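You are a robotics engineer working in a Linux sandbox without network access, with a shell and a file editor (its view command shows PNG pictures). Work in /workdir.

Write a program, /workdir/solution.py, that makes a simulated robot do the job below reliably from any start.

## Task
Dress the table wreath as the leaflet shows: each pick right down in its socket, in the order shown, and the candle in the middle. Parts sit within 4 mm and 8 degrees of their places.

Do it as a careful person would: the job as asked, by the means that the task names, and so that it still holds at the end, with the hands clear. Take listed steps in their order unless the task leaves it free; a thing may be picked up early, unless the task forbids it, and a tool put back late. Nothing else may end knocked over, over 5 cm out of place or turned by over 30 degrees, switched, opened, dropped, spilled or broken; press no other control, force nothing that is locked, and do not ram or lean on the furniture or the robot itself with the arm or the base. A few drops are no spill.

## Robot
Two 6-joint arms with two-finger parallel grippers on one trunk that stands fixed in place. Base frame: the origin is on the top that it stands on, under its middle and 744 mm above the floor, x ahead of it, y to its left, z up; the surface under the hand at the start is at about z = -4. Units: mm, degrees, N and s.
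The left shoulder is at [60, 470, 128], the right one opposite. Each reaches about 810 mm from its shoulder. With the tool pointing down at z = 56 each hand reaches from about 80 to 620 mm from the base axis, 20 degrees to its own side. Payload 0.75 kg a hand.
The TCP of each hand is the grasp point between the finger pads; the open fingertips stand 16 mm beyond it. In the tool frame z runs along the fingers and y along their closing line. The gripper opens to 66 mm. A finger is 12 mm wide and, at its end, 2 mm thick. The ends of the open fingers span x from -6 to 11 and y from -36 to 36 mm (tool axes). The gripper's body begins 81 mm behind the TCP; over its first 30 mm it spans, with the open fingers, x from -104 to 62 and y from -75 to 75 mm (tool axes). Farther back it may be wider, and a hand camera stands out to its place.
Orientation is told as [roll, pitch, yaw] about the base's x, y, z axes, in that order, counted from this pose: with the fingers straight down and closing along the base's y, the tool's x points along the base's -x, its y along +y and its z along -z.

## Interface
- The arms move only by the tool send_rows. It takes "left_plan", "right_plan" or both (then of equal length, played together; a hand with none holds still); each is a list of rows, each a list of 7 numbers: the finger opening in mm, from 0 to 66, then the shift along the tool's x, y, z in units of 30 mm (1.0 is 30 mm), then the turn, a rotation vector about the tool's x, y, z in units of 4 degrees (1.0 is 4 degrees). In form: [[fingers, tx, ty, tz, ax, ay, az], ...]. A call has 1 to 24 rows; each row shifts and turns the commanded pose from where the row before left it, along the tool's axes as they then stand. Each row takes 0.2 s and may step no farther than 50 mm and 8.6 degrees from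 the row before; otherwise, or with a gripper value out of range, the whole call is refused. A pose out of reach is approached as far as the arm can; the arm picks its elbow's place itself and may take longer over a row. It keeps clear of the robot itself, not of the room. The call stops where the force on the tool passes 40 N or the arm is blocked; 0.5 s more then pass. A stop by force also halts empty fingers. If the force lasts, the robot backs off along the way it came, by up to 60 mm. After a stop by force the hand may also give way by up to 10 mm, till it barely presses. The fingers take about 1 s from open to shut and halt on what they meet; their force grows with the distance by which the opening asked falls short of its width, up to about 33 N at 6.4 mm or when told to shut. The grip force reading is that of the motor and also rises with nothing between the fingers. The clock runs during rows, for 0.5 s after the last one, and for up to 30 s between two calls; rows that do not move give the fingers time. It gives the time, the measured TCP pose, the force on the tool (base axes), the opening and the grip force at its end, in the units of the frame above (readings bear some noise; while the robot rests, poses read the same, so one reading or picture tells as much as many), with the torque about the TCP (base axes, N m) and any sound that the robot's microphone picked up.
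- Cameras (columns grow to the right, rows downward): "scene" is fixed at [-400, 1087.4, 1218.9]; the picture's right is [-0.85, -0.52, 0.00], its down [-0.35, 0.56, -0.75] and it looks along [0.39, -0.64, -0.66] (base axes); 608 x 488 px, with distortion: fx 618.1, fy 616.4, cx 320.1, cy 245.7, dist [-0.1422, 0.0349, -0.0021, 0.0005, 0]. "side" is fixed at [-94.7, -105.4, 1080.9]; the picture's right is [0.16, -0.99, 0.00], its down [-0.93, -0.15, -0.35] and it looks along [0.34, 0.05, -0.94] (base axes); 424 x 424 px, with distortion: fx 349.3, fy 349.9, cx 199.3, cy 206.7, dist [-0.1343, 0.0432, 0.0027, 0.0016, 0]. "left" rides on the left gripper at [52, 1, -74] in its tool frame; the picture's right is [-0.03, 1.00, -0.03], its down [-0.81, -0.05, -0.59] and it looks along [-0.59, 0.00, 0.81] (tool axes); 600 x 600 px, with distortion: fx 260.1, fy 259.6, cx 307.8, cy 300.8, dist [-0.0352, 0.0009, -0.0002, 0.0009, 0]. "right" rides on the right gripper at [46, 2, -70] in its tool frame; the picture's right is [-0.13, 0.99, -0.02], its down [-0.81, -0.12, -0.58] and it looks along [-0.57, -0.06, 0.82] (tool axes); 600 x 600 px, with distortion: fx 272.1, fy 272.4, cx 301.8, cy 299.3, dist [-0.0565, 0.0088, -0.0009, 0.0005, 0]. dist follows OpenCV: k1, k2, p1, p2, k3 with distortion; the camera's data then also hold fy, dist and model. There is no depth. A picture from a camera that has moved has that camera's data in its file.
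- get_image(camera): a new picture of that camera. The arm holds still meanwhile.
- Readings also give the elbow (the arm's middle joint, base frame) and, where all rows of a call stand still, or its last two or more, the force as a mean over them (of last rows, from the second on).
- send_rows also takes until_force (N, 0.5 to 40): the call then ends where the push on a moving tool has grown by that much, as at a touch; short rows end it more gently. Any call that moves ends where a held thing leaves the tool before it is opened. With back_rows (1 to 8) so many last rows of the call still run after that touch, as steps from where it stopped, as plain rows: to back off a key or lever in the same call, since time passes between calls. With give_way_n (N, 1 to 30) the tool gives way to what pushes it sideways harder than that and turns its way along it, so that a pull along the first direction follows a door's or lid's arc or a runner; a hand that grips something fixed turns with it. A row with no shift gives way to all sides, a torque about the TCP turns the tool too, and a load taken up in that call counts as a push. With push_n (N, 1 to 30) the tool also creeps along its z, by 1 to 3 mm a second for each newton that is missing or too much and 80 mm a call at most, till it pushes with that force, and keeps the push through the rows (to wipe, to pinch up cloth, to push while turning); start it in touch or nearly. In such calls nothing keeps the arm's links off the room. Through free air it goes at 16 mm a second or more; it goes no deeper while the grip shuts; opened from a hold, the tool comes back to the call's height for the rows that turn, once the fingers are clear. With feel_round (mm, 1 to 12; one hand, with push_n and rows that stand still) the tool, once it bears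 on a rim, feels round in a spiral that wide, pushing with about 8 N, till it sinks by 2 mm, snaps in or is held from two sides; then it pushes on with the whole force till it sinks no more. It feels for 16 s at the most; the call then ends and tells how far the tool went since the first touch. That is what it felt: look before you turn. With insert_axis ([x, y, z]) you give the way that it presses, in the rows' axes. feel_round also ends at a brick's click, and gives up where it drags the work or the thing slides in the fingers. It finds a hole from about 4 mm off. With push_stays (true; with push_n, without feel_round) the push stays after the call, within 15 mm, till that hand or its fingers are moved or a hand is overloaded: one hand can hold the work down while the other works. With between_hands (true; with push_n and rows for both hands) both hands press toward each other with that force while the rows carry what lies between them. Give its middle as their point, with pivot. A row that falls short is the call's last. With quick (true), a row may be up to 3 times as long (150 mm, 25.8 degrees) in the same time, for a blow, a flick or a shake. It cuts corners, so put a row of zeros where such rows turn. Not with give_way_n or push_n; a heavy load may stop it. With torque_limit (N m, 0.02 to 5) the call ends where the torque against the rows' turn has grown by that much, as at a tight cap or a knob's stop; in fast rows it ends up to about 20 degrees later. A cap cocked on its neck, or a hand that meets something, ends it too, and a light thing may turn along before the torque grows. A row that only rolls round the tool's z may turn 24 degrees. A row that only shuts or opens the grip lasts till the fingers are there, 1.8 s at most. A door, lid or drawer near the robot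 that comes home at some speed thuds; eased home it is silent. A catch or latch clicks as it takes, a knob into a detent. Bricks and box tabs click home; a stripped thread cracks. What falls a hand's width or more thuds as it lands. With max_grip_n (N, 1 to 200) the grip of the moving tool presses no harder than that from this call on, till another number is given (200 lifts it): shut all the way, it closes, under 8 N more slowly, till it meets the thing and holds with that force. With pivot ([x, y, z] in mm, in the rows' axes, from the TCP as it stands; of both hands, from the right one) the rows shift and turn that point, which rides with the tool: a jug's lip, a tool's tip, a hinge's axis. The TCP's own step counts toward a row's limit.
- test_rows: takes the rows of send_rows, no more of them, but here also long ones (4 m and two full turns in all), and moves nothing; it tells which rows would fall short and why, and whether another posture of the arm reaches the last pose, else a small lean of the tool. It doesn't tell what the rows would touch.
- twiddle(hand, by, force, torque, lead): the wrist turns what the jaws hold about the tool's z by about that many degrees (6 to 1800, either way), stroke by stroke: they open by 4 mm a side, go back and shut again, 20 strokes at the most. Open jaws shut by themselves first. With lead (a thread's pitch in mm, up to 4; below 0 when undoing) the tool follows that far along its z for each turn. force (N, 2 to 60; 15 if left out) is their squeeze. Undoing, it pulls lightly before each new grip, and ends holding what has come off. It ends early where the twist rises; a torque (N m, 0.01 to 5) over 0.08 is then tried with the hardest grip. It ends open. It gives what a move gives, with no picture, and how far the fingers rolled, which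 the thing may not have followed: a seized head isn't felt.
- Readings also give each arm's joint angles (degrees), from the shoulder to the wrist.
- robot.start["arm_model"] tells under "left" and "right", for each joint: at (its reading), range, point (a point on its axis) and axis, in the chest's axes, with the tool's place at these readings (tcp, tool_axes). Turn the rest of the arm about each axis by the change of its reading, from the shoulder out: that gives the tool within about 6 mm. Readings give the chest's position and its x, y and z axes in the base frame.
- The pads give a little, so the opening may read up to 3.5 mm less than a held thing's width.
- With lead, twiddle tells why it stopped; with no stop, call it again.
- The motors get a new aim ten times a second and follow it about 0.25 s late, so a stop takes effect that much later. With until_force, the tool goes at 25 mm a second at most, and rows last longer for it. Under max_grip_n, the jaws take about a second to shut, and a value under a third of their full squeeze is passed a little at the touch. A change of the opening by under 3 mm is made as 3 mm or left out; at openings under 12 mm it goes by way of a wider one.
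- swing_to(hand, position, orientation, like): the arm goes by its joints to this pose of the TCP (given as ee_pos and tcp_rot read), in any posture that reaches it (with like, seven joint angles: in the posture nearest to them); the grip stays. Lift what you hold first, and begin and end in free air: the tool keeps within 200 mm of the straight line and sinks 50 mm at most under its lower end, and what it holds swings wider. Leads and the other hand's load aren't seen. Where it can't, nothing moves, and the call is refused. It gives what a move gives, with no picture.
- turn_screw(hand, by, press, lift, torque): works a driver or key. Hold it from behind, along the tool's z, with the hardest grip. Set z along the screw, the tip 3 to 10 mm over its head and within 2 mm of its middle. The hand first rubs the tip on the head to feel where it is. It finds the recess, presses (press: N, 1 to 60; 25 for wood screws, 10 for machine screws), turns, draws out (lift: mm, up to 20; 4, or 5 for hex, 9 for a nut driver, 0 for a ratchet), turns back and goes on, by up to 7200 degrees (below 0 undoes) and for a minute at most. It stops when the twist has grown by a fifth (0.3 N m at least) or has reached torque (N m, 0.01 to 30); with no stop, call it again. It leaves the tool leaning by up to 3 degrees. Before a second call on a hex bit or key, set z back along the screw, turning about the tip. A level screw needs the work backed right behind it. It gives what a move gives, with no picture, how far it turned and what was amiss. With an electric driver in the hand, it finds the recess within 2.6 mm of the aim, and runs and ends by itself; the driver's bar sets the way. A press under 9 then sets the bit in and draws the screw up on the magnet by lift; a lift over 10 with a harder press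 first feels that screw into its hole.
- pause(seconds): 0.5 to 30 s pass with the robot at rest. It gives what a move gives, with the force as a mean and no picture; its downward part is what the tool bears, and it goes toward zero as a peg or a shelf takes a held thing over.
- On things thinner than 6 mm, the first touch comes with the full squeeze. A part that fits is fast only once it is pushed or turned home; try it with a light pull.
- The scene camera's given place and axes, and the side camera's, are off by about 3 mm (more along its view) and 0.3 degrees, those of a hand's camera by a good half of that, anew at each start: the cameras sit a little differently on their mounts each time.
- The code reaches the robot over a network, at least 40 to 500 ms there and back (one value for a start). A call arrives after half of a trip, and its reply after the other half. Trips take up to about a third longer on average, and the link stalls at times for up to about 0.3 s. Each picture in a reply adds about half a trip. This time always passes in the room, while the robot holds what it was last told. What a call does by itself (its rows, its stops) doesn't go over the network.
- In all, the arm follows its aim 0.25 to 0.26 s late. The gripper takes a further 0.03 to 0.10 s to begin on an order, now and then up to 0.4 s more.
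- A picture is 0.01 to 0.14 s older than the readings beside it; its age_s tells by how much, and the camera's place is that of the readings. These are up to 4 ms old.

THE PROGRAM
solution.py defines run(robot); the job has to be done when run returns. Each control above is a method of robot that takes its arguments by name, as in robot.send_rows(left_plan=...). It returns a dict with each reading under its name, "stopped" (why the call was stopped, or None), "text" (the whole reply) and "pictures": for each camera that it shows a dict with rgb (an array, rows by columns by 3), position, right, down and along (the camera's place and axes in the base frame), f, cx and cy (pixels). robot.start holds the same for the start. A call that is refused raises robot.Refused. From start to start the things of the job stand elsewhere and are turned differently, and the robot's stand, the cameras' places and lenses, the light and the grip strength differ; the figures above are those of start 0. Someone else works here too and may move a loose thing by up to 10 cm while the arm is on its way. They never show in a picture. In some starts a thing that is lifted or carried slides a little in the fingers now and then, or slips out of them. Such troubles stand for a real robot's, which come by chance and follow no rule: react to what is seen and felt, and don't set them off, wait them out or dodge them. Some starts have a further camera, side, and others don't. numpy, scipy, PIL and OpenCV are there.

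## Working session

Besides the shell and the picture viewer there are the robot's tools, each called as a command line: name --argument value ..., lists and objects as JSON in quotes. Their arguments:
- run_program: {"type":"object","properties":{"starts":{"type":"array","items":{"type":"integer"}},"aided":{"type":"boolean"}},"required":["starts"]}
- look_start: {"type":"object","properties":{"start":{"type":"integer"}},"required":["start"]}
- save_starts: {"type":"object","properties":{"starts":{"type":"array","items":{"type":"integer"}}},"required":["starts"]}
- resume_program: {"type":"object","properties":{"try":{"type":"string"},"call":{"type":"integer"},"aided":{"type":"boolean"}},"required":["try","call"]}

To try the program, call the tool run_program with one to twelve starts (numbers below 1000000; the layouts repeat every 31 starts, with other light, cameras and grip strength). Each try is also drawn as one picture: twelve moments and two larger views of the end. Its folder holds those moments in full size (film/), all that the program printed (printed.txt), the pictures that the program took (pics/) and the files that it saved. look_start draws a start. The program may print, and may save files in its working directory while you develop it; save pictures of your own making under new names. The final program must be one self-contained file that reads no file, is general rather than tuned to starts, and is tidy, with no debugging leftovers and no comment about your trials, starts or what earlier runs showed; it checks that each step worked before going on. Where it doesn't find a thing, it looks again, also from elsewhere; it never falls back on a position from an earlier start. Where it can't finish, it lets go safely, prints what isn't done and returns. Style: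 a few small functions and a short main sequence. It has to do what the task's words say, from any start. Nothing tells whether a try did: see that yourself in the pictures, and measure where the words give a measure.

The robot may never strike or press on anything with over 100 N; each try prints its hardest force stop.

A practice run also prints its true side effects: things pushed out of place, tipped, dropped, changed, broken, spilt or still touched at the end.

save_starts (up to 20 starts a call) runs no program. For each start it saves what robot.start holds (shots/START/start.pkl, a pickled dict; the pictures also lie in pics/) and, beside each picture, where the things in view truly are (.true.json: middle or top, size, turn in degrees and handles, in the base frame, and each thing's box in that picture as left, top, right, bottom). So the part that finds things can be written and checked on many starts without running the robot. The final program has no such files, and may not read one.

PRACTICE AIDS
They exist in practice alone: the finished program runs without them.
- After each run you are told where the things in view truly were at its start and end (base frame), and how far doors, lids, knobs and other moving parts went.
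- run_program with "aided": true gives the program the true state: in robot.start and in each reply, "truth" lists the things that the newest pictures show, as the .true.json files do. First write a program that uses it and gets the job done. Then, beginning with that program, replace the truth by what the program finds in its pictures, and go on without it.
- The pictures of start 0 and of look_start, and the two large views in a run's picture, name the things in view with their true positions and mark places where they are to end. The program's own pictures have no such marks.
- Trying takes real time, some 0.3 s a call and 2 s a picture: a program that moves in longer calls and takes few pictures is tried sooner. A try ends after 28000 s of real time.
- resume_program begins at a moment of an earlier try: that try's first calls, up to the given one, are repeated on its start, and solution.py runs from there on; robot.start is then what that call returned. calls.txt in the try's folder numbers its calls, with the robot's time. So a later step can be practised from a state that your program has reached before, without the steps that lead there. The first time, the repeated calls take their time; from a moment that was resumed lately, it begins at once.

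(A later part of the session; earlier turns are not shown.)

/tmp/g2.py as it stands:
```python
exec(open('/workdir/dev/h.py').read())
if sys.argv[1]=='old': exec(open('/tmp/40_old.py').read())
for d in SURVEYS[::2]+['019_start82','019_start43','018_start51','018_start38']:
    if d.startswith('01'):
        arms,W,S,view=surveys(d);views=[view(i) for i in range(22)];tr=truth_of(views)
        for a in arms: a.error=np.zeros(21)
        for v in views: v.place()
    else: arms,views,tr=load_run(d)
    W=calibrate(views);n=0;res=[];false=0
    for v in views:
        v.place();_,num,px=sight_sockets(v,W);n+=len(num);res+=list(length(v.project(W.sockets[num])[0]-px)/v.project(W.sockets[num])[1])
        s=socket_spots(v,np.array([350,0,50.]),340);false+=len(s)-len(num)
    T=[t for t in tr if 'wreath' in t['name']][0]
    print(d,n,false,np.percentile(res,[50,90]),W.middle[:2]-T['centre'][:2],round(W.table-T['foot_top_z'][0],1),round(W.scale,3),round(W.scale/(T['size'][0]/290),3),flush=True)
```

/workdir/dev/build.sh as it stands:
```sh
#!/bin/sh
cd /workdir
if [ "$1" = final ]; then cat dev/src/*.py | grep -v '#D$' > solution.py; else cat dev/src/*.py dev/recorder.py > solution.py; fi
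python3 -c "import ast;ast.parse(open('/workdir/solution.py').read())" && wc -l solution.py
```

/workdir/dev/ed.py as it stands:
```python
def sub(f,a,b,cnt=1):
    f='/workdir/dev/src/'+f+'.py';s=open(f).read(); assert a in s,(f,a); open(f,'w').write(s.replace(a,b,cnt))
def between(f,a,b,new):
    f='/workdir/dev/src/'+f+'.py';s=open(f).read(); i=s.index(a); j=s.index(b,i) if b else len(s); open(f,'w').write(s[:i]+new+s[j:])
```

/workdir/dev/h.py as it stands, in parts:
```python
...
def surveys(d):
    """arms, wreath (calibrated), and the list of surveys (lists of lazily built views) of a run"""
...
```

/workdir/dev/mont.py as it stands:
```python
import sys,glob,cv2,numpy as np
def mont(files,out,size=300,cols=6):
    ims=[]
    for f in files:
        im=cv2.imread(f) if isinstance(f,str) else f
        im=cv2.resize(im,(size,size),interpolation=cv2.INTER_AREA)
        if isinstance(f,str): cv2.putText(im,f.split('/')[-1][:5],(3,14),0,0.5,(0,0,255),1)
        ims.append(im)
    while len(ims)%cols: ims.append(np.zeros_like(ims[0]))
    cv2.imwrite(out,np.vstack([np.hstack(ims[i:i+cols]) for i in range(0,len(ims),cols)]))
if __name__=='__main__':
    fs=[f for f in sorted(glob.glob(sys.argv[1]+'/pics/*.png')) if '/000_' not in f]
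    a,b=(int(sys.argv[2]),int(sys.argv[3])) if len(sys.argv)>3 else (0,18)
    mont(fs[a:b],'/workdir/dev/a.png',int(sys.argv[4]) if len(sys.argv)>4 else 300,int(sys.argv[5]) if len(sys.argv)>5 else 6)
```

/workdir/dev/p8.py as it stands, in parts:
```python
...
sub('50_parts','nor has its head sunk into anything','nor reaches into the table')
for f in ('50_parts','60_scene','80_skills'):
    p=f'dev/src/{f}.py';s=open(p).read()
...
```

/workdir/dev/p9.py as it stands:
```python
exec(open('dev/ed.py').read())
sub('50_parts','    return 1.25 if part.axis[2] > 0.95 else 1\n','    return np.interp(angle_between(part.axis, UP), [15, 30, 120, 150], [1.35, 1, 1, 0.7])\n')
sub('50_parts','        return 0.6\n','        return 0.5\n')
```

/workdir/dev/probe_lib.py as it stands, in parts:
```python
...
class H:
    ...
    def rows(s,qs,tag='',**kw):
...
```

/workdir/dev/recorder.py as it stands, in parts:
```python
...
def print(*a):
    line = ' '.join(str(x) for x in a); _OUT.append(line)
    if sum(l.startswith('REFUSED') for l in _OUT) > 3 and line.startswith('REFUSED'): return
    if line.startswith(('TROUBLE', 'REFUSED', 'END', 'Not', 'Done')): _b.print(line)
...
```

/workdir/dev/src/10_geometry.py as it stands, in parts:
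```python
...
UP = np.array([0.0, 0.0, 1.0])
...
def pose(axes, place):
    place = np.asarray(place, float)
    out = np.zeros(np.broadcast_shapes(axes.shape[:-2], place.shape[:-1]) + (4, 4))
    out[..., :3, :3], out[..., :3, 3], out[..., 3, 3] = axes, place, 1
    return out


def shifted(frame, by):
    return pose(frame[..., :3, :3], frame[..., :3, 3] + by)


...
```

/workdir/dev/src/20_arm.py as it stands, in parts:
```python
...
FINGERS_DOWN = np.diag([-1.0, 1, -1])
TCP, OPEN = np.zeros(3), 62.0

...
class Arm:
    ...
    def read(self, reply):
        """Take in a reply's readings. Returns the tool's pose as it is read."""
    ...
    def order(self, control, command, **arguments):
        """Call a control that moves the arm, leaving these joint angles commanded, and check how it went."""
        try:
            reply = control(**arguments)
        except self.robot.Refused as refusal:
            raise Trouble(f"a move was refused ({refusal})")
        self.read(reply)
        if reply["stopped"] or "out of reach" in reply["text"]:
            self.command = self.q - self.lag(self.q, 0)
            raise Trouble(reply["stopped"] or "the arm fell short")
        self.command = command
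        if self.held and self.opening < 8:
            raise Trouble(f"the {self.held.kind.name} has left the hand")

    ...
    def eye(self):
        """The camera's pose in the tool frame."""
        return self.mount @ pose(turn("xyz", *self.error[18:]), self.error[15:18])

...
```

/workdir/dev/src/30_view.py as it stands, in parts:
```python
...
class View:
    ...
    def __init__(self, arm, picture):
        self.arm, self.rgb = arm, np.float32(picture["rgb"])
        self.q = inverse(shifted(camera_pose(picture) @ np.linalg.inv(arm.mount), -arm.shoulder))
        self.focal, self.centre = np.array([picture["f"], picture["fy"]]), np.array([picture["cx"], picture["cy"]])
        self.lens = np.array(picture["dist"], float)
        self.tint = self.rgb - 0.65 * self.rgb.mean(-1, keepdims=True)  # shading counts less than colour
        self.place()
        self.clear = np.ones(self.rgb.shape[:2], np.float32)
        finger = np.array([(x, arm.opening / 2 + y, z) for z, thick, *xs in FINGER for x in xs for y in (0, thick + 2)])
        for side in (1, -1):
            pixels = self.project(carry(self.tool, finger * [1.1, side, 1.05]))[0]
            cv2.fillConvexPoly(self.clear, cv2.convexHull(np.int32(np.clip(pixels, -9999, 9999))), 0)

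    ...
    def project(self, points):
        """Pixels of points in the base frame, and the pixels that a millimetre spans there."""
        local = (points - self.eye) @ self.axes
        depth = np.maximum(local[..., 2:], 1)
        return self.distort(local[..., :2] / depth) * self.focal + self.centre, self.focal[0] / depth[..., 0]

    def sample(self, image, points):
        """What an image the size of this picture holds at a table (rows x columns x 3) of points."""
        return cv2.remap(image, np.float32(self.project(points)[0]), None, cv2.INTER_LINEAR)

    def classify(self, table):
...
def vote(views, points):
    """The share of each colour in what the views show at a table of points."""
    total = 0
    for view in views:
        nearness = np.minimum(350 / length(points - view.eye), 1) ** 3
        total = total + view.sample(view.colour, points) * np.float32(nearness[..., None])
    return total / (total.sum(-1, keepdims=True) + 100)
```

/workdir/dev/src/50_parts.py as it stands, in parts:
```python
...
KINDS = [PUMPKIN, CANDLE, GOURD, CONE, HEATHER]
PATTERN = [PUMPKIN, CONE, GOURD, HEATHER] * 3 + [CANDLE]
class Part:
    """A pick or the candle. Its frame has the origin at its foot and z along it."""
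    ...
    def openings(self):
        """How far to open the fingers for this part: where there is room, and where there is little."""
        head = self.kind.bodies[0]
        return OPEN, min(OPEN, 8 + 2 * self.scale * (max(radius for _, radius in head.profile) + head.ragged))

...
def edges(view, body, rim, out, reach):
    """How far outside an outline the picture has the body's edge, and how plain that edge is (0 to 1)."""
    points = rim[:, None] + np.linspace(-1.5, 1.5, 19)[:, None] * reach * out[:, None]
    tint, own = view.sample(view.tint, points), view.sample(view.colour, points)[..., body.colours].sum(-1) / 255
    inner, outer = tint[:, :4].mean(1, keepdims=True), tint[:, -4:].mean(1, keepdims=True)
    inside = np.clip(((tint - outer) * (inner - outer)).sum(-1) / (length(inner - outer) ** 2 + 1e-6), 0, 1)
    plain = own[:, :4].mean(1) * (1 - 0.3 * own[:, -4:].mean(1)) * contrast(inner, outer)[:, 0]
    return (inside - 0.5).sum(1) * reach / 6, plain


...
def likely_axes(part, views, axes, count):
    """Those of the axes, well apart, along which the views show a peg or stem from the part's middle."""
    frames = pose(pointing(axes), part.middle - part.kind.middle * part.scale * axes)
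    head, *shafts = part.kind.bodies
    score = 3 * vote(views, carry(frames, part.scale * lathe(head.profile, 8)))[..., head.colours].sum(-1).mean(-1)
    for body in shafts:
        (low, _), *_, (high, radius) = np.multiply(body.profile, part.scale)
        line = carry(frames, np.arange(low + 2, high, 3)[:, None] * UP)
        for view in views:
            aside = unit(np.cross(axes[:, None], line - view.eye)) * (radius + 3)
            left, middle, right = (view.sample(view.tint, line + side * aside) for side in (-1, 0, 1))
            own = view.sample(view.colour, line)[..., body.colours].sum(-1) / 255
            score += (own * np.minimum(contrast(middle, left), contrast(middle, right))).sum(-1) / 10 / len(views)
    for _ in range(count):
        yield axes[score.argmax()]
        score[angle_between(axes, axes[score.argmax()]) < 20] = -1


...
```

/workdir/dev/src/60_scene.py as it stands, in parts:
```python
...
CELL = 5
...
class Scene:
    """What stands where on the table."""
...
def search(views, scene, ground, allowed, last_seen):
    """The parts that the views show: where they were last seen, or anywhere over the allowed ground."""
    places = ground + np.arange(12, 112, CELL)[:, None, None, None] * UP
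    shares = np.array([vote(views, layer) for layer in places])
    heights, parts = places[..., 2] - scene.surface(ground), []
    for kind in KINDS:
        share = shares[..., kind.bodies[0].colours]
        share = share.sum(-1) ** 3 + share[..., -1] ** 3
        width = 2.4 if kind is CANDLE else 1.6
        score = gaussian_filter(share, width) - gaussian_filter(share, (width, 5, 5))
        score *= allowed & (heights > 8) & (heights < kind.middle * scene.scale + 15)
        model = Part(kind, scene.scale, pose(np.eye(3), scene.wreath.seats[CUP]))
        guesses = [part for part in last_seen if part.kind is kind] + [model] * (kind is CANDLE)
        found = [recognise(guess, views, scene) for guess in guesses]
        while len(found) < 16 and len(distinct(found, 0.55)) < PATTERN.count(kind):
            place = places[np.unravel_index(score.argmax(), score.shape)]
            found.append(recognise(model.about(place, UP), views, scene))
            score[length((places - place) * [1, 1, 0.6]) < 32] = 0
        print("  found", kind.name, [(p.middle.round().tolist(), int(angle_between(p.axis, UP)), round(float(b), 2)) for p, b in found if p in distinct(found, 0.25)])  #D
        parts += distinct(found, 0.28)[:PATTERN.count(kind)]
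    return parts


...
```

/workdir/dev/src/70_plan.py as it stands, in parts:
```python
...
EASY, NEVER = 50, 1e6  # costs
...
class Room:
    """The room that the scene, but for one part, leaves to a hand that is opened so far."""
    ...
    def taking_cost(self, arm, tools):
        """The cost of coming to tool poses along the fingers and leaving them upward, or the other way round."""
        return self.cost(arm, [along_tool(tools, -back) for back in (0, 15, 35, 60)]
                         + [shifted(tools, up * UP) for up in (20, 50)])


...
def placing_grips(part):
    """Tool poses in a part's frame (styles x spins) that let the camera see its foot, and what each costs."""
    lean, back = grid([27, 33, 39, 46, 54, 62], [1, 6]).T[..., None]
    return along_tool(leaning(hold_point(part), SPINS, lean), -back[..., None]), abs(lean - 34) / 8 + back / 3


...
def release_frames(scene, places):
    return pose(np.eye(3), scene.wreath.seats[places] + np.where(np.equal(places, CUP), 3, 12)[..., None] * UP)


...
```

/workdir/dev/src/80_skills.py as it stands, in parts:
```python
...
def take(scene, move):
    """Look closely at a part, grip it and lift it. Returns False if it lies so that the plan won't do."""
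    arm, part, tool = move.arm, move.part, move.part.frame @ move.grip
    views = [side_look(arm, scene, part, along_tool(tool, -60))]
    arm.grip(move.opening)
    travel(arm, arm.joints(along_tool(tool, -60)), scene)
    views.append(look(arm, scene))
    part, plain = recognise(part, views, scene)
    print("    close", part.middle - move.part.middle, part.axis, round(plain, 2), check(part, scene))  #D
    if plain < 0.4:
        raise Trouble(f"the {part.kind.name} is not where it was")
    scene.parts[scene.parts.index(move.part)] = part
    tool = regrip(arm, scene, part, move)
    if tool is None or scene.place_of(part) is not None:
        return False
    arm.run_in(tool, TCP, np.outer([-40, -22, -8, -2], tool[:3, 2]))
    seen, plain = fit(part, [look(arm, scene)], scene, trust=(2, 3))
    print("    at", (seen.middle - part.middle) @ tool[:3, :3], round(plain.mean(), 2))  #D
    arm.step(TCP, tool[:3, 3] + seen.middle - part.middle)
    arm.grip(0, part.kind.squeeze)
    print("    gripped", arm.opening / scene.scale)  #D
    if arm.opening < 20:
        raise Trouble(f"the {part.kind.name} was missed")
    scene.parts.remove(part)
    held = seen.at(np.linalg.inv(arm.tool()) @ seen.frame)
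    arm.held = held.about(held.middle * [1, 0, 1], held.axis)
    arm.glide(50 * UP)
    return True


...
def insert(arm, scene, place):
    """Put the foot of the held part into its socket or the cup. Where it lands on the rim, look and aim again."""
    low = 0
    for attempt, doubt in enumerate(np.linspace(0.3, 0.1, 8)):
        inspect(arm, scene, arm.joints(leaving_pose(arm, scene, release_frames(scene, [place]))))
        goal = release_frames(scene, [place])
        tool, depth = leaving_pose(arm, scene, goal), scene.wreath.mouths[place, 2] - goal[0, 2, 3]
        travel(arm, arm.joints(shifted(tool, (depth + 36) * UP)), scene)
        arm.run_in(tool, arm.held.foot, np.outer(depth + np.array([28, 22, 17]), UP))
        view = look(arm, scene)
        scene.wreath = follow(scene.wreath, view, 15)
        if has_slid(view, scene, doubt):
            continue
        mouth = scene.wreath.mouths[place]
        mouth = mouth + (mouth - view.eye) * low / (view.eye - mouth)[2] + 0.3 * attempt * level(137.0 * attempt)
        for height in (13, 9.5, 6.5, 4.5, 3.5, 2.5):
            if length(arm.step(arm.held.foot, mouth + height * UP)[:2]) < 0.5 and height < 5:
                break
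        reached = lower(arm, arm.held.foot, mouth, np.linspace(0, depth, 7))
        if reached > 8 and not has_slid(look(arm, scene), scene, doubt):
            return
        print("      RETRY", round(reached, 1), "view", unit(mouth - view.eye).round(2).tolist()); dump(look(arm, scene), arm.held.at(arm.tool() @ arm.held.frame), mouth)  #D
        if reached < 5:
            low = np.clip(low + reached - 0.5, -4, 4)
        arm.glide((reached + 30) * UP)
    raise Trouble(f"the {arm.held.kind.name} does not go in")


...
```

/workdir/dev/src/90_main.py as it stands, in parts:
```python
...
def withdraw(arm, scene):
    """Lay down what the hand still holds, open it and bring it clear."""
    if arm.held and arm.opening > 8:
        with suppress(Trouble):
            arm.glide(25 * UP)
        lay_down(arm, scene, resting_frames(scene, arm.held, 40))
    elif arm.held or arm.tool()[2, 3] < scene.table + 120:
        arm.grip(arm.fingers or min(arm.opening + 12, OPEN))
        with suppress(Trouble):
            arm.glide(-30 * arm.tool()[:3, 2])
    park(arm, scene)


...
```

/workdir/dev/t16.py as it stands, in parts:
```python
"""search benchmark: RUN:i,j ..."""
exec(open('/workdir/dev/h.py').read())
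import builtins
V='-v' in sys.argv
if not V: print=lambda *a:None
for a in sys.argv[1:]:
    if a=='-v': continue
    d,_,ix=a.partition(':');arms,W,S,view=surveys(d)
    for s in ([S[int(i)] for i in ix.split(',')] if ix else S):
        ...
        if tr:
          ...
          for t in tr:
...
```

View /workdir/dev/a.png

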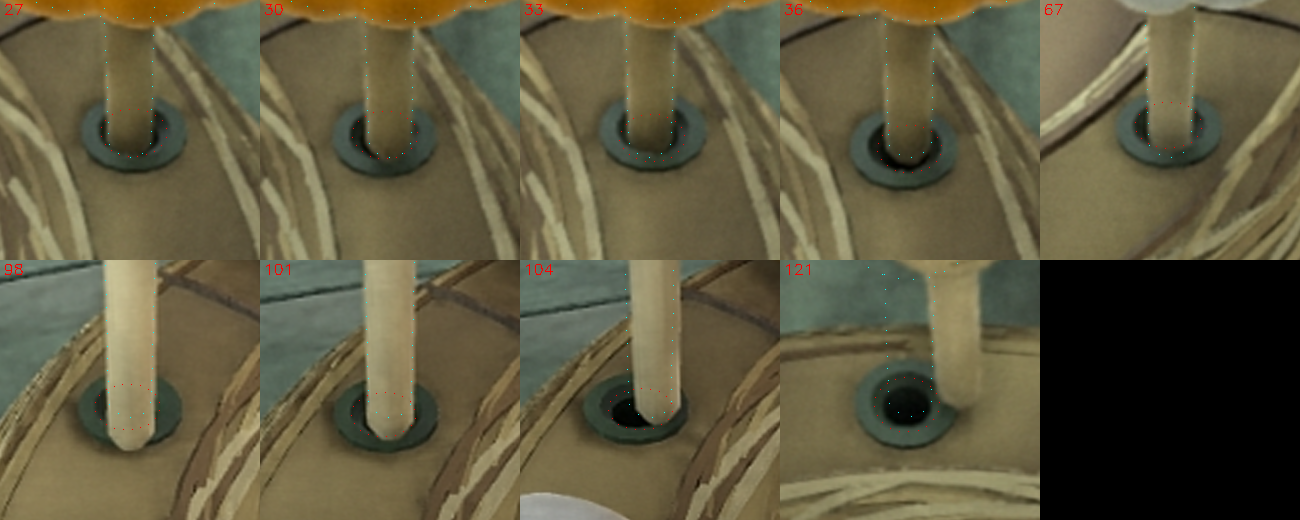

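```bash
cd /workdir; cat dev/t10.py; cat > /tmp/e.py <<'E'
exec(open('/workdir/dev/ed.py').read())
sub('20_arm','TCP, OPEN = np.zeros(3), 62.0','TCP = np.zeros(3)\nOPEN, EMPTY = 62.0, 20.0  # openings: wide, and narrower than any part')
sub('20_arm','self.opening < 8:','self.opening < EMPTY:')
sub('80_skills','arm.opening < 20:','arm.opening < EMPTY:')
sub('90_main','arm.opening > 8:','arm.opening > EMPTY:')
sub('70_plan','3, 12)[..., None]','3, 9.5)[..., None]')
E
python3 /tmp/e.py
cat > /tmp/g6.py <<'E'
exec(open('/workdir/dev/h.py').read())
import builtins;print=lambda *a:None
for d in ['020_start133','020_start149','020_start101','020_start105']:
    arms,W,S,view=surveys(d);vs=[view(i) for i in range(22)];sc=Scene(W,vs);sc.parts=[];rows=[]
    for k in KINDS:
        for pl in [i for i in range(13) if PATTERN[i] is k]:
            p=Part(k,sc.scale,pose(np.eye(3),W.seats[pl]));r=Room(sc,np.mean(p.openings()));row=[]
            for h in (12,9.5):
                g,f=placing_grips(p);c=np.min([r.taking_cost(a,shifted(p.frame,h*UP)@g) for a in arms],0).min(-1)
                row.append(f'{min(c[2],99):.0f}/{min(c[6],99):.0f}/{min(c[10],99):.0f}/{(c<NEVER).sum()}')
            sc.parts.append(p);rows.append(k.name[:2]+' '+'>'.join(row))
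    builtins.print(d,round(sc.scale,2),'  '.join(rows))
E
python3 /tmp/g6.py
```

```text
exec(open('/workdir/dev/h.py').read())
import builtins
for d in (sys.argv[1:] or SURVEYS):
    arms,views,tr,W=load_cal(d)
    f=f'/workdir/runs/{d}/scene.pkl'
    print=lambda *a:None
    W=face_front(W,views)
    if os.path.exists(f):
        sc=pickle.load(open(f,'rb'))
        for p in sc.parts: p.kind=[k for k in KINDS if k.name==p.kind.name][0]
    else: sc=Scene(W,views);pickle.dump(sc,open(f,'wb'))
    s=f'{d} yaw {(W.phase-tr[0]["yaw"]+180)%360-180:.0f} refind {(refind(W.moved([30,20],5),views).values-W.values).round(1)} n{len(sc.parts)}';t0=time.time()
    for _ in range(20):
        kind=next((k for k in KINDS if sc.empty(k)),None)
        if kind is None: break
        try: m=plan(arms,sc,kind)
        except Trouble as e: s+=' FAIL '+str(e);break
        s+=f' | {kind.name[:2]} {m.arm.name[0]}{m.place} l{angle_between(m.grip[:3,2],-UP):.0f} c{m.cost:.0f}{"N" if m.opening<OPEN else ""}'
        sc.parts.remove(m.part);sc.parts.append(m.part.at(m.rests[0] if m.place is None else pose(np.eye(3),sc.wreath.seats[m.place])))
    builtins.print(s,'t%.0f'%(time.time()-t0))
020_start133 0.93 pu 0/0/1/12>0/0/1/12  pu 0/0/1/12>1/1/1/12  pu 0/0/1/12>0/0/1/12  ca 0/0/0/12>0/0/0/12  go 0/0/0/12>0/0/1/12  go 0/0/0/12>0/0/1/12  go 0/0/1/12>0/1/1/12  pi 1/1/1/12>1/1/1/12  pi 0/1/1/12>0/1/1/12  pi 1/1/1/12>1/1/1/12  he 0/0/0/12>0/0/0/12  he 0/0/0/12>0/0/0/12  he 0/0/0/12>0/0/0/12
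020_start149 0.96 pu 0/0/1/12>0/0/1/12  pu 0/0/1/12>0/0/1/12  pu 0/0/1/12>0/0/1/12  ca 0/0/0/12>0/0/0/12  go 1/1/1/12>1/1/1/12  go 0/0/0/12>0/1/1/12  go 0/0/1/12>0/0/1/12  pi 0/1/1/12>1/1/2/12  pi 0/1/1/12>1/1/1/12  pi 0/0/1/12>0/1/1/12  he 1/1/1/12>1/1/1/12  he 0/0/0/12>0/0/0/12  he 0/0/0/12>0/0/0/12
020_start101 1.05 pu 1/0/0/12>1/0/0/12  pu 0/0/1/12>0/0/1/12  pu 1/0/1/12>1/0/1/12  ca 0/0/0/12>0/0/0/12  go 0/0/0/12>0/1/1/12  go 1/0/0/12>1/0/1/12  go 0/1/2/12>0/1/2/12  pi 0/0/2/12>0/0/3/12  pi 1/1/2/12>1/1/2/12  pi 1/1/1/12>1/1/2/12  he 0/0/0/12>0/0/0/12  he 0/0/0/12>0/0/0/12  he 0/0/0/12>0/0/0/12
020_start105 1.08 pu 0/0/0/12>0/0/1/12  pu 1/1/1/12>1/1/1/12  pu 0/0/0/12>0/0/0/12  ca 0/0/0/12>0/0/0/12  go 0/0/0/12>0/0/0/12  go 0/0/0/12>0/0/1/12  go 0/0/1/12>0/0/1/12  pi 0/1/1/12>0/1/2/12  pi 0/1/1/12>0/1/2/12  pi 0/0/2/12>0/0/2/12  he 1/1/1/12>1/1/1/12  he 0/0/0/12>0/0/0/12  he 0/0/0/12>0/0/0/12
```

```bash
cd /workdir; cat > /tmp/e.py <<'E'
exec(open('/workdir/dev/ed.py').read())
sub('70_plan','3, 9.5)[..., None]','3, 8)[..., None]')
sub('80_skills','np.linspace(0, depth, 7)','np.linspace(0, depth, 8)')
E
python3 /tmp/e.py; dev/build.sh
```

```text
1251 solution.py
```

run_program --starts '[161,165,166,168,169,171,172,174,176,177,178,179]'

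```text
start 161: the simulator could not run this start; take another

start 165: the simulator could not run this start; take another

start 166: the simulator could not run this start; take another

start 168: the program ran to its end; ended at 1791 s after 1061 calls; force stops 0; side effects: none; picture: runs/021_start168/film.png
truly, at the start (base frame, mm): straw wreath middle [271.0, 48.0, 17.0], turned -105.0 degrees; pumpkin pick middle [364.0, -369.0, 24.0], turned -66.0 degrees; pine cone pick middle [157.0, -215.0, 8.0], turned -37.0 degrees; gourd pick middle [308.0, -224.0, 30.0], turned 47.0 degrees; heather pick middle [486.0, -199.0, 4.0], turned -110.0 degrees; pumpkin pick middle [378.0, -228.0, 28.0], turned -40.0 degrees; pine cone pick middle [223.0, 356.0, 36.0], turned 113.0 degrees; gourd pick middle [240.0, -146.0, 30.0], turned 135.0 degrees; heather pick middle [376.0, 349.0, 4.0], turned -172.0 degrees; pumpkin pick middle [242.0, 282.0, 28.0], turned 128.0 degrees; pine cone pick middle [332.0, 444.0, 8.0], turned -108.0 degrees; gourd pick middle [173.0, 265.0, 30.0], turned -160.0 degrees; heather pick middle [313.0, -150.0, 42.0], turned -6.0 degrees; pillar candle middle [63.0, 291.0, 31.0], turned 31.0 degrees; leaflet middle [568.0, 121.0, 133.0], turned -80.0 degrees; pick holder middle [232.0, 319.0, 6.0], turned -76.0 degrees
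truly, at the end (base frame, mm): straw wreath middle [271.0, 48.0, 17.0], turned -105.0 degrees; pumpkin pick middle [197.0, 122.0, 43.0], turned 57.0 degrees; pine cone pick middle [298.0, -52.0, 51.0], turned 78.0 degrees; gourd pick middle [345.0, -24.0, 45.0], turned 53.0 degrees; heather pick middle [243.0, 149.0, 57.0], turned 93.0 degrees; pumpkin pick middle [244.0, -53.0, 43.0], turned -20.0 degrees; pine cone pick middle [344.0, 121.0, 51.0], turned -118.0 degrees; gourd pick middle [170.0, 21.0, 45.0], turned -112.0 degrees; heather pick middle [196.0, -26.0, 57.0], turned -24.0 degrees; pumpkin pick middle [371.0, 76.0, 43.0], turned -2.0 degrees; pine cone pick middle [170.0, 75.0, 51.0], turned -48.0 degrees; gourd pick middle [297.0, 148.0, 45.0], turned 1.0 degrees; heather pick middle [372.0, 23.0, 57.0], turned 38.0 degrees; pillar candle middle [270.0, 49.0, 50.0], turned -118.0 degrees; pick holder middle [232.0, 320.0, 6.0], turned -76.0 degrees; pick holder middle [309.0, -188.0, 6.0], turned -92.0 degrees
TROUBLE 81 the pumpkin is not where it was
TROUBLE 793 stopped in row 6 (right hand): the held thing left the tool; the commanded pose is now the measured one
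Done: the wreath is dressed.

start 169: the simulator could not run this start; take another

start 171: the simulator could not run this start; take another

start 172: the program ran to its end; ended at 1843 s after 1008 calls; force stops 0; side effects: none; picture: runs/021_start172/film.png
truly, at the start (base frame, mm): straw wreath middle [298.0, -49.0, 19.0], turned -92.0 degrees; pumpkin pick middle [229.0, -401.0, 26.0], turned 116.0 degrees; pine cone pick middle [47.0, -298.0, 10.0], turned 10.0 degrees; gourd pick middle [363.0, 190.0, 32.0], turned -161.0 degrees; heather pick middle [423.0, -251.0, 44.0], turned 37.0 degrees; pumpkin pick middle [361.0, -339.0, 30.0], turned -74.0 degrees; pine cone pick middle [385.0, 264.0, 38.0], turned -81.0 degrees; gourd pick middle [88.0, -139.0, 28.0], turned -10.0 degrees; heather pick middle [505.0, 192.0, 6.0], turned -13.0 degrees; pumpkin pick middle [432.0, -330.0, 30.0], turned -51.0 degrees; pine cone pick middle [454.0, 243.0, 38.0], turned -165.0 degrees; gourd pick middle [294.0, 210.0, 32.0], turned -157.0 degrees; heather pick middle [353.0, -260.0, 44.0], turned -3.0 degrees; pillar candle middle [172.0, 284.0, 33.0], turned -143.0 degrees; pick holder middle [374.0, 227.0, 8.0], turned -107.0 degrees; pick holder middle [356.0, -301.0, 8.0], turned -83.0 degrees
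truly, at the end (base frame, mm): straw wreath middle [298.0, -49.0, 19.0], turned -92.0 degrees; pumpkin pick middle [208.0, 7.0, 46.0], turned -95.0 degrees; pine cone pick middle [347.0, -143.0, 54.0], turned -1.0 degrees; gourd pick middle [302.0, 57.0, 47.0], turned -174.0 degrees; heather pick middle [250.0, 44.0, 60.0], turned -49.0 degrees; pumpkin pick middle [294.0, -156.0, 46.0], turned 167.0 degrees; pine cone pick middle [354.0, 40.0, 54.0], turned -124.0 degrees; gourd pick middle [387.0, -105.0, 47.0], turned -94.0 degrees; heather pick middle [242.0, -140.0, 60.0], turned 7.0 degrees; pumpkin pick middle [391.0, 0.0, 46.0], turned -55.0 degrees; pine cone pick middle [191.0, -44.0, 54.0], turned 46.0 degrees; gourd pick middle [204.0, -99.0, 47.0], turned -98.0 degrees; heather pick middle [404.0, -53.0, 60.0], turned 120.0 degrees; pillar candle middle [298.0, -49.0, 52.0], turned -92.0 degrees; pick holder middle [355.0, -301.0, 8.0], turned -83.0 degrees; pick holder middle [373.0, 227.0, 8.0], turned -106.0 degrees
TROUBLE 800 the heather is not where it was
Done: the wreath is dressed.

start 174: the simulator could not run this start; take another

start 176: the simulator could not run this start; take another

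start 177: the program ran to its end; ended at 1308 s after 769 calls; force stops 0; side effects: none; picture: runs/021_start177/film.png
truly, at the start (base frame, mm): straw wreath middle [346.0, 4.0, 21.0], turned -71.0 degrees; pumpkin pick middle [44.0, 227.0, 29.0], turned 145.0 degrees; pine cone pick middle [231.0, -379.0, 12.0], turned 33.0 degrees; gourd pick middle [447.0, 262.0, 35.0], turned 67.0 degrees; heather pick middle [433.0, -249.0, 49.0], turned 39.0 degrees; pumpkin pick middle [359.0, -338.0, 33.0], turned -155.0 degrees; pine cone pick middle [272.0, 238.0, 42.0], turned -92.0 degrees; gourd pick middle [277.0, -258.0, 35.0], turned -36.0 degrees; heather pick middle [416.0, 183.0, 49.0], turned 175.0 degrees; pumpkin pick middle [374.0, 289.0, 33.0], turned 102.0 degrees; pine cone pick middle [345.0, 212.0, 42.0], turned -65.0 degrees; gourd pick middle [437.0, -334.0, 35.0], turned -108.0 degrees; heather pick middle [357.0, -253.0, 49.0], turned -7.0 degrees; pillar candle middle [409.0, -439.0, 37.0], turned 136.0 degrees; pick holder middle [360.0, 251.0, 9.0], turned -110.0 degrees; pick holder middle [357.0, -297.0, 9.0], turned -87.0 degrees
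truly, at the end (base frame, mm): straw wreath middle [346.0, 4.0, 21.0], turned -71.0 degrees; pumpkin pick middle [421.0, 90.0, 50.0], turned -40.0 degrees; pine cone pick middle [432.0, -71.0, 59.0], turned 177.0 degrees; gourd pick middle [309.0, 112.0, 52.0], turned 178.0 degrees; heather pick middle [326.0, -110.0, 65.0], turned 57.0 degrees; pumpkin pick middle [384.0, -104.0, 50.0], turned 123.0 degrees; pine cone pick middle [367.0, 115.0, 59.0], turned -124.0 degrees; gourd pick middle [458.0, -18.0, 52.0], turned 85.0 degrees; heather pick middle [453.0, 42.0, 65.0], turned 179.0 degrees; pumpkin pick middle [234.0, 25.0, 50.0], turned 87.0 degrees; pine cone pick middle [238.0, -33.0, 59.0], turned 175.0 degrees; gourd pick middle [272.0, -83.0, 52.0], turned -71.0 degrees; heather pick middle [260.0, 80.0, 65.0], turned -84.0 degrees; pillar candle middle [345.0, 4.0, 57.0], turned -141.0 degrees; pick holder middle [357.0, -297.0, 9.0], turned -87.0 degrees; pick holder middle [359.0, 251.0, 9.0], turned -110.0 degrees
Done: the wreath is dressed.

start 178: the program did not end by itself; ended at 103 s after 74 calls; force stops 0; side effects: none; picture: runs/021_start178/film.png
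truly, at the start (base frame, mm): straw wreath middle [353.0, -5.0, 18.0], turned -95.0 degrees; pumpkin pick middle [67.0, 286.0, 26.0], turned -173.0 degrees; pine cone pick middle [239.0, -313.0, 38.0], turned -48.0 degrees; gourd pick middle [520.0, 255.0, 31.0], turned -48.0 degrees; heather pick middle [413.0, -200.0, 6.0], turned -3.0 degrees; pumpkin pick middle [442.0, 186.0, 29.0], turned 12.0 degrees; pine cone pick middle [162.0, -243.0, 38.0], turned -116.0 degrees; gourd pick middle [449.0, 262.0, 31.0], turned 34.0 degrees; heather pick middle [512.0, 177.0, 43.0], turned -176.0 degrees; pumpkin pick middle [383.0, -333.0, 26.0], turned -53.0 degrees; pine cone pick middle [169.0, -319.0, 38.0], turned 32.0 degrees; gourd pick middle [151.0, 134.0, 27.0], turned -63.0 degrees; heather pick middle [235.0, -235.0, 43.0], turned -5.0 degrees; pillar candle middle [192.0, -389.0, 32.0], turned 133.0 degrees; pick holder middle [236.0, -275.0, 7.0], turned -85.0 degrees; pick holder middle [446.0, 224.0, 7.0], turned -96.0 degrees
truly, at the end (base frame, mm): straw wreath middle [353.0, -5.0, 18.0], turned -95.0 degrees; pumpkin pick middle [67.0, 286.0, 26.0], turned -173.0 degrees; pine cone pick middle [239.0, -313.0, 38.0], turned -48.0 degrees; gourd pick middle [520.0, 255.0, 31.0], turned -48.0 degrees; heather pick middle [413.0, -200.0, 6.0], turned -3.0 degrees; pumpkin pick middle [442.0, 186.0, 29.0], turned 12.0 degrees; pine cone pick middle [162.0, -243.0, 38.0], turned -116.0 degrees; gourd pick middle [449.0, 262.0, 31.0], turned 34.0 degrees; heather pick middle [512.0, 177.0, 43.0], turned -176.0 degrees; pumpkin pick middle [383.0, -333.0, 26.0], turned -53.0 degrees; pine cone pick middle [169.0, -319.0, 38.0], turned 32.0 degrees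; gourd pick middle [151.0, 134.0, 27.0], turned -63.0 degrees; heather pick middle [235.0, -235.0, 43.0], turned -5.0 degrees; pillar candle middle [192.0, -389.0, 32.0], turned 133.0 degrees; pick holder middle [236.0, -275.0, 7.0], turned -85.0 degrees; pick holder middle [446.0, 224.0, 7.0], turned -96.0 degrees

start 179: the program did not end by itself; ended at 103 s after 74 calls; force stops 0; side effects: none; picture: runs/021_start179/film.png
truly, at the start (base frame, mm): straw wreath middle [312.0, 113.0, 22.0], turned -64.0 degrees; pumpkin pick middle [52.0, 330.0, 30.0], turned -145.0 degrees; pine cone pick middle [147.0, -278.0, 13.0], turned 132.0 degrees; gourd pick middle [426.0, -207.0, 36.0], turned -170.0 degrees; heather pick middle [441.0, -93.0, 49.0], turned 65.0 degrees; pumpkin pick middle [490.0, -163.0, 34.0], turned -32.0 degrees; pine cone pick middle [292.0, 445.0, 43.0], turned 7.0 degrees; gourd pick middle [51.0, 174.0, 32.0], turned -22.0 degrees; heather pick middle [381.0, 373.0, 49.0], turned -161.0 degrees; pumpkin pick middle [304.0, 363.0, 34.0], turned 65.0 degrees; pine cone pick middle [368.0, 457.0, 43.0], turned -128.0 degrees; gourd pick middle [298.0, -345.0, 32.0], turned 135.0 degrees; heather pick middle [378.0, -136.0, 49.0], turned 25.0 degrees; pillar candle middle [231.0, -116.0, 37.0], turned 52.0 degrees; pick holder middle [298.0, 404.0, 10.0], turned -81.0 degrees; pick holder middle [402.0, -173.0, 10.0], turned -55.0 degrees
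truly, at the end (base frame, mm): straw wreath middle [312.0, 113.0, 22.0], turned -64.0 degrees; pumpkin pick middle [52.0, 330.0, 30.0], turned -145.0 degrees; pine cone pick middle [147.0, -278.0, 13.0], turned 132.0 degrees; gourd pick middle [426.0, -207.0, 36.0], turned -170.0 degrees; heather pick middle [441.0, -93.0, 49.0], turned 65.0 degrees; pumpkin pick middle [490.0, -163.0, 34.0], turned -32.0 degrees; pine cone pick middle [292.0, 445.0, 43.0], turned 7.0 degrees; gourd pick middle [51.0, 174.0, 32.0], turned -22.0 degrees; heather pick middle [381.0, 373.0, 49.0], turned -161.0 degrees; pumpkin pick middle [304.0, 363.0, 34.0], turned 65.0 degrees; pine cone pick middle [368.0, 457.0, 43.0], turned -128.0 degrees; gourd pick middle [298.0, -345.0, 32.0], turned 135.0 degrees; heather pick middle [378.0, -136.0, 49.0], turned 25.0 degrees; pillar candle middle [231.0, -116.0, 37.0], turned 52.0 degrees; pick holder middle [298.0, 404.0, 10.0], turned -81.0 degrees; oak stave middle [321.0, -798.0, 41.0], turned -82.0 degrees
```

```bash
cd /workdir; ls runs | grep ^021; for s in 178 179 161; do echo == $s; ls -la runs/021_start$s; tail -3 runs/021_start$s/calls.txt | cut -c1-200; cat runs/021_start$s/printed.txt | tail; done; free -m; cat /sys/fs/cgroup/memory.max /sys/fs/cgroup/memory.peak /sys/fs/cgroup/memory.events 2>/dev/null; dmesg 2>/dev/null | tail -5; ps aux --sort=-rss | head -5 | cut -c1-150; df -h /workdir | tail -1; du -sh runs
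```

```text
021_start161
021_start165
021_start166
021_start168
021_start169
021_start171
021_start172
021_start174
021_start176
021_start177
021_start178
021_start179
== 178
total 1600
drwxr-xr-x  4 agent agent    4096 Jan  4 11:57 .
drwxr-xr-x 66 agent agent    4096 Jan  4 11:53 ..
-rw-r--r--  1 agent agent    1443 Jan  1  1970 calls.txt
drwxr-xr-x  2 agent agent    4096 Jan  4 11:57 film
-rw-r--r--  1 agent agent 1551642 Jan  1  1970 film.png
drwxr-xr-x  2 agent agent    4096 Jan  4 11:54 pics
-rw-r--r--  1 agent agent       0 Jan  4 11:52 printed.txt
-rw-r--r--  1 agent agent   64473 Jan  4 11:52 solution.py
72 98.3 s get_image
73 101.7 s send_rows
74 102.5 s swing_to
== 179
total 1584
drwxr-xr-x  4 agent agent    4096 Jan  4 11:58 .
drwxr-xr-x 66 agent agent    4096 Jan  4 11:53 ..
-rw-r--r--  1 agent agent    1443 Jan  1  1970 calls.txt
drwxr-xr-x  2 agent agent    4096 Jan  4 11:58 film
-rw-r--r--  1 agent agent 1533505 Jan  1  1970 film.png
drwxr-xr-x  2 agent agent    4096 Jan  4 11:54 pics
-rw-r--r--  1 agent agent       0 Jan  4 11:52 printed.txt
-rw-r--r--  1 agent agent   64473 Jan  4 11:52 solution.py
72 98.6 s get_image
73 102.0 s send_rows
74 102.9 s swing_to
== 161
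total 80
drwxr-xr-x  4 agent agent  4096 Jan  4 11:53 .
drwxr-xr-x 66 agent agent  4096 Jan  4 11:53 ..
drwxr-xr-x  2 agent agent  4096 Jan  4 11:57 .link
drwxr-xr-x  2 agent agent  4096 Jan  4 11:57 pics
-rw-r--r--  1 agent agent     0 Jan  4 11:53 printed.txt
-rw-r--r--  1 agent agent 64473 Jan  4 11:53 solution.py
               total        used        free      shared  buff/cache   available
Mem:            3984         281        3782          13          89        3703
Swap:              0           0           0
USER       PID %CPU %MEM    VSZ   RSS TTY      STAT START   TIME COMMAND
root         1  0.7  0.3  65588 13796 ?        S<Ll 06:50   2:46 /process_api --firecracker-init --addr 0.0.0.0:2024 --max-ws-buffer-size 32768 --bloc
agent     3989  0.0  0.1   7112  4232 ?        R    12:44   0:00 ps aux --sort=-rss
agent     3991  0.0  0.0   7696  3428 ?        S    12:44   0:00 cut -c1-150
/dev/vda        252G  5.9G   76G   8% /
4.2G	runstail: cannot open 'runs/021_start161/calls.txt' for reading: No such file or directory
```

```bash
cd /workdir; python3 dev/t16.py 019_start27:0,1 019_start43:0 019_start8:0 > /tmp/before.txt; cat > /tmp/e.py <<'E'
exec(open('/workdir/dev/ed.py').read())
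sub('30_view','arm, np.float32(picture["rgb"])','arm, np.ascontiguousarray(picture["rgb"], np.uint8)')
sub('30_view','''        self.tint = self.rgb - 0.65 * self.rgb.mean(-1, keepdims=True)  # shading counts less than colour
''','')
sub('30_view','np.ones(self.rgb.shape[:2], np.float32)','np.ones(self.rgb.shape[:2], np.uint8)')
sub('30_view','''        return cv2.remap(image, np.float32(self.project(points)[0]), None, cv2.INTER_LINEAR)
''','''        return np.float32(cv2.remap(image, np.float32(self.project(points)[0]), None, cv2.INTER_LINEAR))

    def tint(self, points):
        """The picture's colours at a table of points, with shading counting less than hue."""
        rgb = self.sample(self.rgb, points)
        return rgb - 0.65 * rgb.mean(-1, keepdims=True)
''')
sub('50_parts','view.sample(view.tint, points)','view.tint(points)')
sub('50_parts','view.sample(view.tint, line + side * aside)','view.tint(line + side * aside)')
sub('60_scene','''    places = ground + np.arange(12, 112, CELL)[:, None, None, None] * UP
    shares = np.array([vote(views, layer) for layer in places])
''','''    places = np.float32([ground + height * UP for height in range(12, 112, CELL)])
    shares = np.array([np.float16(vote(views, layer)) for layer in places])
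''')
sub('60_scene','share = shares[..., kind.bodies[0].colours]','share = np.float32(shares[..., kind.bodies[0].colours])')
E
python3 /tmp/e.py; python3 dev/mem.py & python3 dev/t16.py 019_start27:0,1 019_start43:0 019_start8:0; wait; cat /tmp/before.txt
```

```text
import peak 92 now 92 cpu 0
019_start27 0 t20 n13 placed 0
019_start27 92 t18 n13 placed 9
019_start43 0 t29 n13 placed 0
019_start8 0 t13 n13 placed 0Traceback (most recent call last):
  File "/workdir/dev/mem.py", line 5, in <module>
    arms,W,S,view=surveys('021_start168');m('log')
                  ~~~~~~~^^^^^^^^^^^^^^^^
  File "<string>", line 70, in surveys
  File "/workdir/dev/src/30_view.py", line 61, in classify
    seen = self.sample(logs, ground)[self.sample(self.clear, ground) > 0.999]
           ~~~~~~~~~~~^^^^^^^^^^^^^^
  File "/workdir/dev/src/30_view.py", line 50, in sample
    return np.float32(cv2.remap(image, np.float32(self.project(points)[0]), None, cv2.INTER_LINEAR))
                      ~~~~~~~~~^^^^^^^^^^^^^^^^^^^^^^^^^^^^^^^^^^^^^^^^^^^^^^^^^^^^^^^^^^^^^^^^^^^^
cv2.error: OpenCV(4.12.0) /io/opencv/modules/imgproc/src/imgwarp.cpp:1807: error: (-215:Assertion failed) ifunc != 0 in function 'remap'

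/workdir/dev/src/30_view.py:59: RuntimeWarning: divide by zero encountered in log
  logs = np.log(cv2.GaussianBlur(self.rgb, (0, 0), 1.0) + 4)
Traceback (most recent call last):
  File "/workdir/dev/t16.py", line 8, in <module>
    d,_,ix=a.partition(':');arms,W,S,view=surveys(d)
                                          ~~~~~~~^^^
  File "<string>", line 70, in surveys
  File "/workdir/dev/src/30_view.py", line 61, in classify
    seen = self.sample(logs, ground)[self.sample(self.clear, ground) > 0.999]
           ~~~~~~~~~~~^^^^^^^^^^^^^^
  File "/workdir/dev/src/30_view.py", line 50, in sample
    return np.float32(cv2.remap(image, np.float32(self.project(points)[0]), None, cv2.INTER_LINEAR))
                      ~~~~~~~~~^^^^^^^^^^^^^^^^^^^^^^^^^^^^^^^^^^^^^^^^^^^^^^^^^^^^^^^^^^^^^^^^^^^^
cv2.error: OpenCV(4.12.0) /io/opencv/modules/imgproc/src/imgwarp.cpp:1807: error: (-215:Assertion failed) ifunc != 0 in function 'remap'
```

```bash
cd /workdir; cat > /tmp/e.py <<'E'
exec(open('/workdir/dev/ed.py').read())
sub('30_view','cv2.GaussianBlur(self.rgb,','cv2.GaussianBlur(np.float32(self.rgb),')
E
python3 /tmp/e.py; python3 dev/mem.py > /tmp/mem.txt & python3 dev/t16.py 019_start27:0,1 019_start43:0 019_start8:0; wait; cat /tmp/mem.txt; python3 /tmp/g2.py new | head -4; for s in 168 172 177; do echo $s retries $(grep -c RETRY runs/021_start$s/out.txt) moves $(grep -c ^MOVE runs/021_start$s/out.txt) $(tail -1 runs/021_start$s/out.txt); done; grep -v step runs/021_start168/out.txt | grep -B6 -A8 "^TROUBLE 793" | cut -c1-200; grep -v step runs/021_start172/out.txt | grep -B10 -A8 "^TROUBLE 800" | cut -c1-200
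```

```text
019_start27 0 t22 n13 placed 0
019_start27 92 t20 n13 placed 9
019_start43 0 t29 n13 placed 0
019_start8 0 t12 n13 placed 0
import peak 92 now 92 cpu 0
log peak 167 now 110 cpu 1
views peak 261 now 204 cpu 3
calibrate peak 262 now 220 cpu 9
scene peak 331 now 217 cpu 39
refind peak 331 now 228 cpu 40
plan peak 331 now 228 cpu 42
detour peak 331 now 228 cpu 54
008_start0 142 -4 [0.18 0.38] [0.73 2.48] -0.8 0.982 1.0
008_start2 139 4 [0.27 0.53] [-0.64  1.58] -0.7 1.0 1.0
009_start12 134 4 [0.26 0.54] [-1.18 -2.47] -0.0 1.079 1.0
009_start20 141 4 [0.22 0.56] [4.42 1.3 ] -0.3 1.073 1.001
168 retries 2 moves 20 wall 2073 cpu 201
172 retries 5 moves 18 wall 2009 cpu 171
177 retries 1 moves 14 wall 1667 cpu 142
    left [0.1 1.  0.5] [0. 0. 1.] 0.71 
  costs [[5.6, 5.4], [7.3, 7.3]]
MOVE heather right -> 11 lean 46 cost 5 call 776
    close [-0.6 -1.9  0.3] [-0.9  0.3  0.2] 0.75 
    at [ 0.9 -0.3  0.5] 0.76
    gripped 34.225170644256785
TROUBLE 793 stopped in row 6 (right hand): the held thing left the tool; the commanded pose is now the measured one
Trouble: stopped in row 6 (right hand): the held thing left the tool; the commanded pose is now the measured one.
  found pumpkin [([249.0, -52.0, 54.0], 2, 0.86), ([373.0, 79.0, 54.0], 2, 0.77), ([199.0, 122.0, 54.0], 0, 0.86)]
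  found candle [([273.0, 50.0, 49.0], 0, 0.71)]
  found gourd [([174.0, 20.0, 54.0], 1, 0.71), ([299.0, 150.0, 55.0], 2, 0.76), ([349.0, -22.0, 55.0], 0, 0.75)]
  found pine cone [([346.0, 123.0, 65.0], 6, 0.52), ([303.0, -51.0, 65.0], 2, 0.66), ([172.0, 74.0, 65.0], 6, 0.55)]
  found heather [([376.0, 26.0, 84.0], 2, 0.69), ([372.0, 377.0, 8.0], 81, 0.71), ([606.0, -312.0, 8.0], 83, 0.71)]
  costs [[999.0, 999.0], [7.4, 7.4]]
MOVE heather left -> 11 lean 39 cost 7 call 869
    left [ 0.  -1.6 -0.2] [ 0. -0.  1.] 0.61 
  costs [[999.0]]
MOVE heather left -> None lean 76 cost 73 call 761
    close [-0.3  1.8  3.2] [-0.3 -0.9  0.2] 0.68 
    at [-0.3  0.2  0.9] 0.6
    gripped 34.588931984539734
    left [1.6 0.1 0.2] [-0.1  0.9  0.4] 0.12 
  costs [[1.7]]
MOVE heather left -> 11 lean 33 cost 2 call 793
    close [ 1.  -4.9 21.1] [-0.2 -0.   1. ] 0.26 
TROUBLE 800 the heather is not where it was
Trouble: the heather is not where it was.
  found pumpkin [([389.0, -4.0, 58.0], 3, 0.76), ([290.0, -160.0, 57.0], 2, 0.82), ([206.0, 4.0, 57.0], 2, 0.75)]
  found candle [([295.0, -52.0, 52.0], 0, 0.66)]
  found gourd [([384.0, -110.0, 58.0], 1, 0.54), ([201.0, -102.0, 58.0], 2, 0.6), ([300.0, 53.0, 58.0], 1, 0.58)]
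  found pine cone [([352.0, 35.0, 69.0], 3, 0.71), ([188.0, -47.0, 69.0], 6, 0.72), ([343.0, -148.0, 68.0], 4, 0.76)]
  found heather [([248.0, 39.0, 88.0], 3, 0.64), ([401.0, -56.0, 89.0], 3, 0.62), ([470.0, 375.0, 12.0], 81, 0.66)]
  costs [[15.5]]
MOVE heather left -> 11 lean 62 cost 15 call 874Traceback (most recent call last):
  File "/tmp/g2.py", line 14, in <module>
    print(d,n,false,np.percentile(res,[50,90]),W.middle[:2]-T['centre'][:2],round(W.table-T['foot_top_z'][0],1),round(W.scale,3),round(W.scale/(T['size'][0]/290),3),flush=True)
    ~~~~~^^^^^^^^^^^^^^^^^^^^^^^^^^^^^^^^^^^^^^^^^^^^^^^^^^^^^^^^^^^^^^^^^^^^^^^^^^^^^^^^^^^^^^^^^^^^^^^^^^^^^^^^^^^^^^^^^^^^^^^^^^^^^^^^^^^^^^^^^^^^^^^^^^^^^^^^^^^^^^^^^^^^^^^
BrokenPipeError: [Errno 32] Broken pipe
Exception ignored on flushing sys.stdout:
BrokenPipeError: [Errno 32] Broken pipe
```

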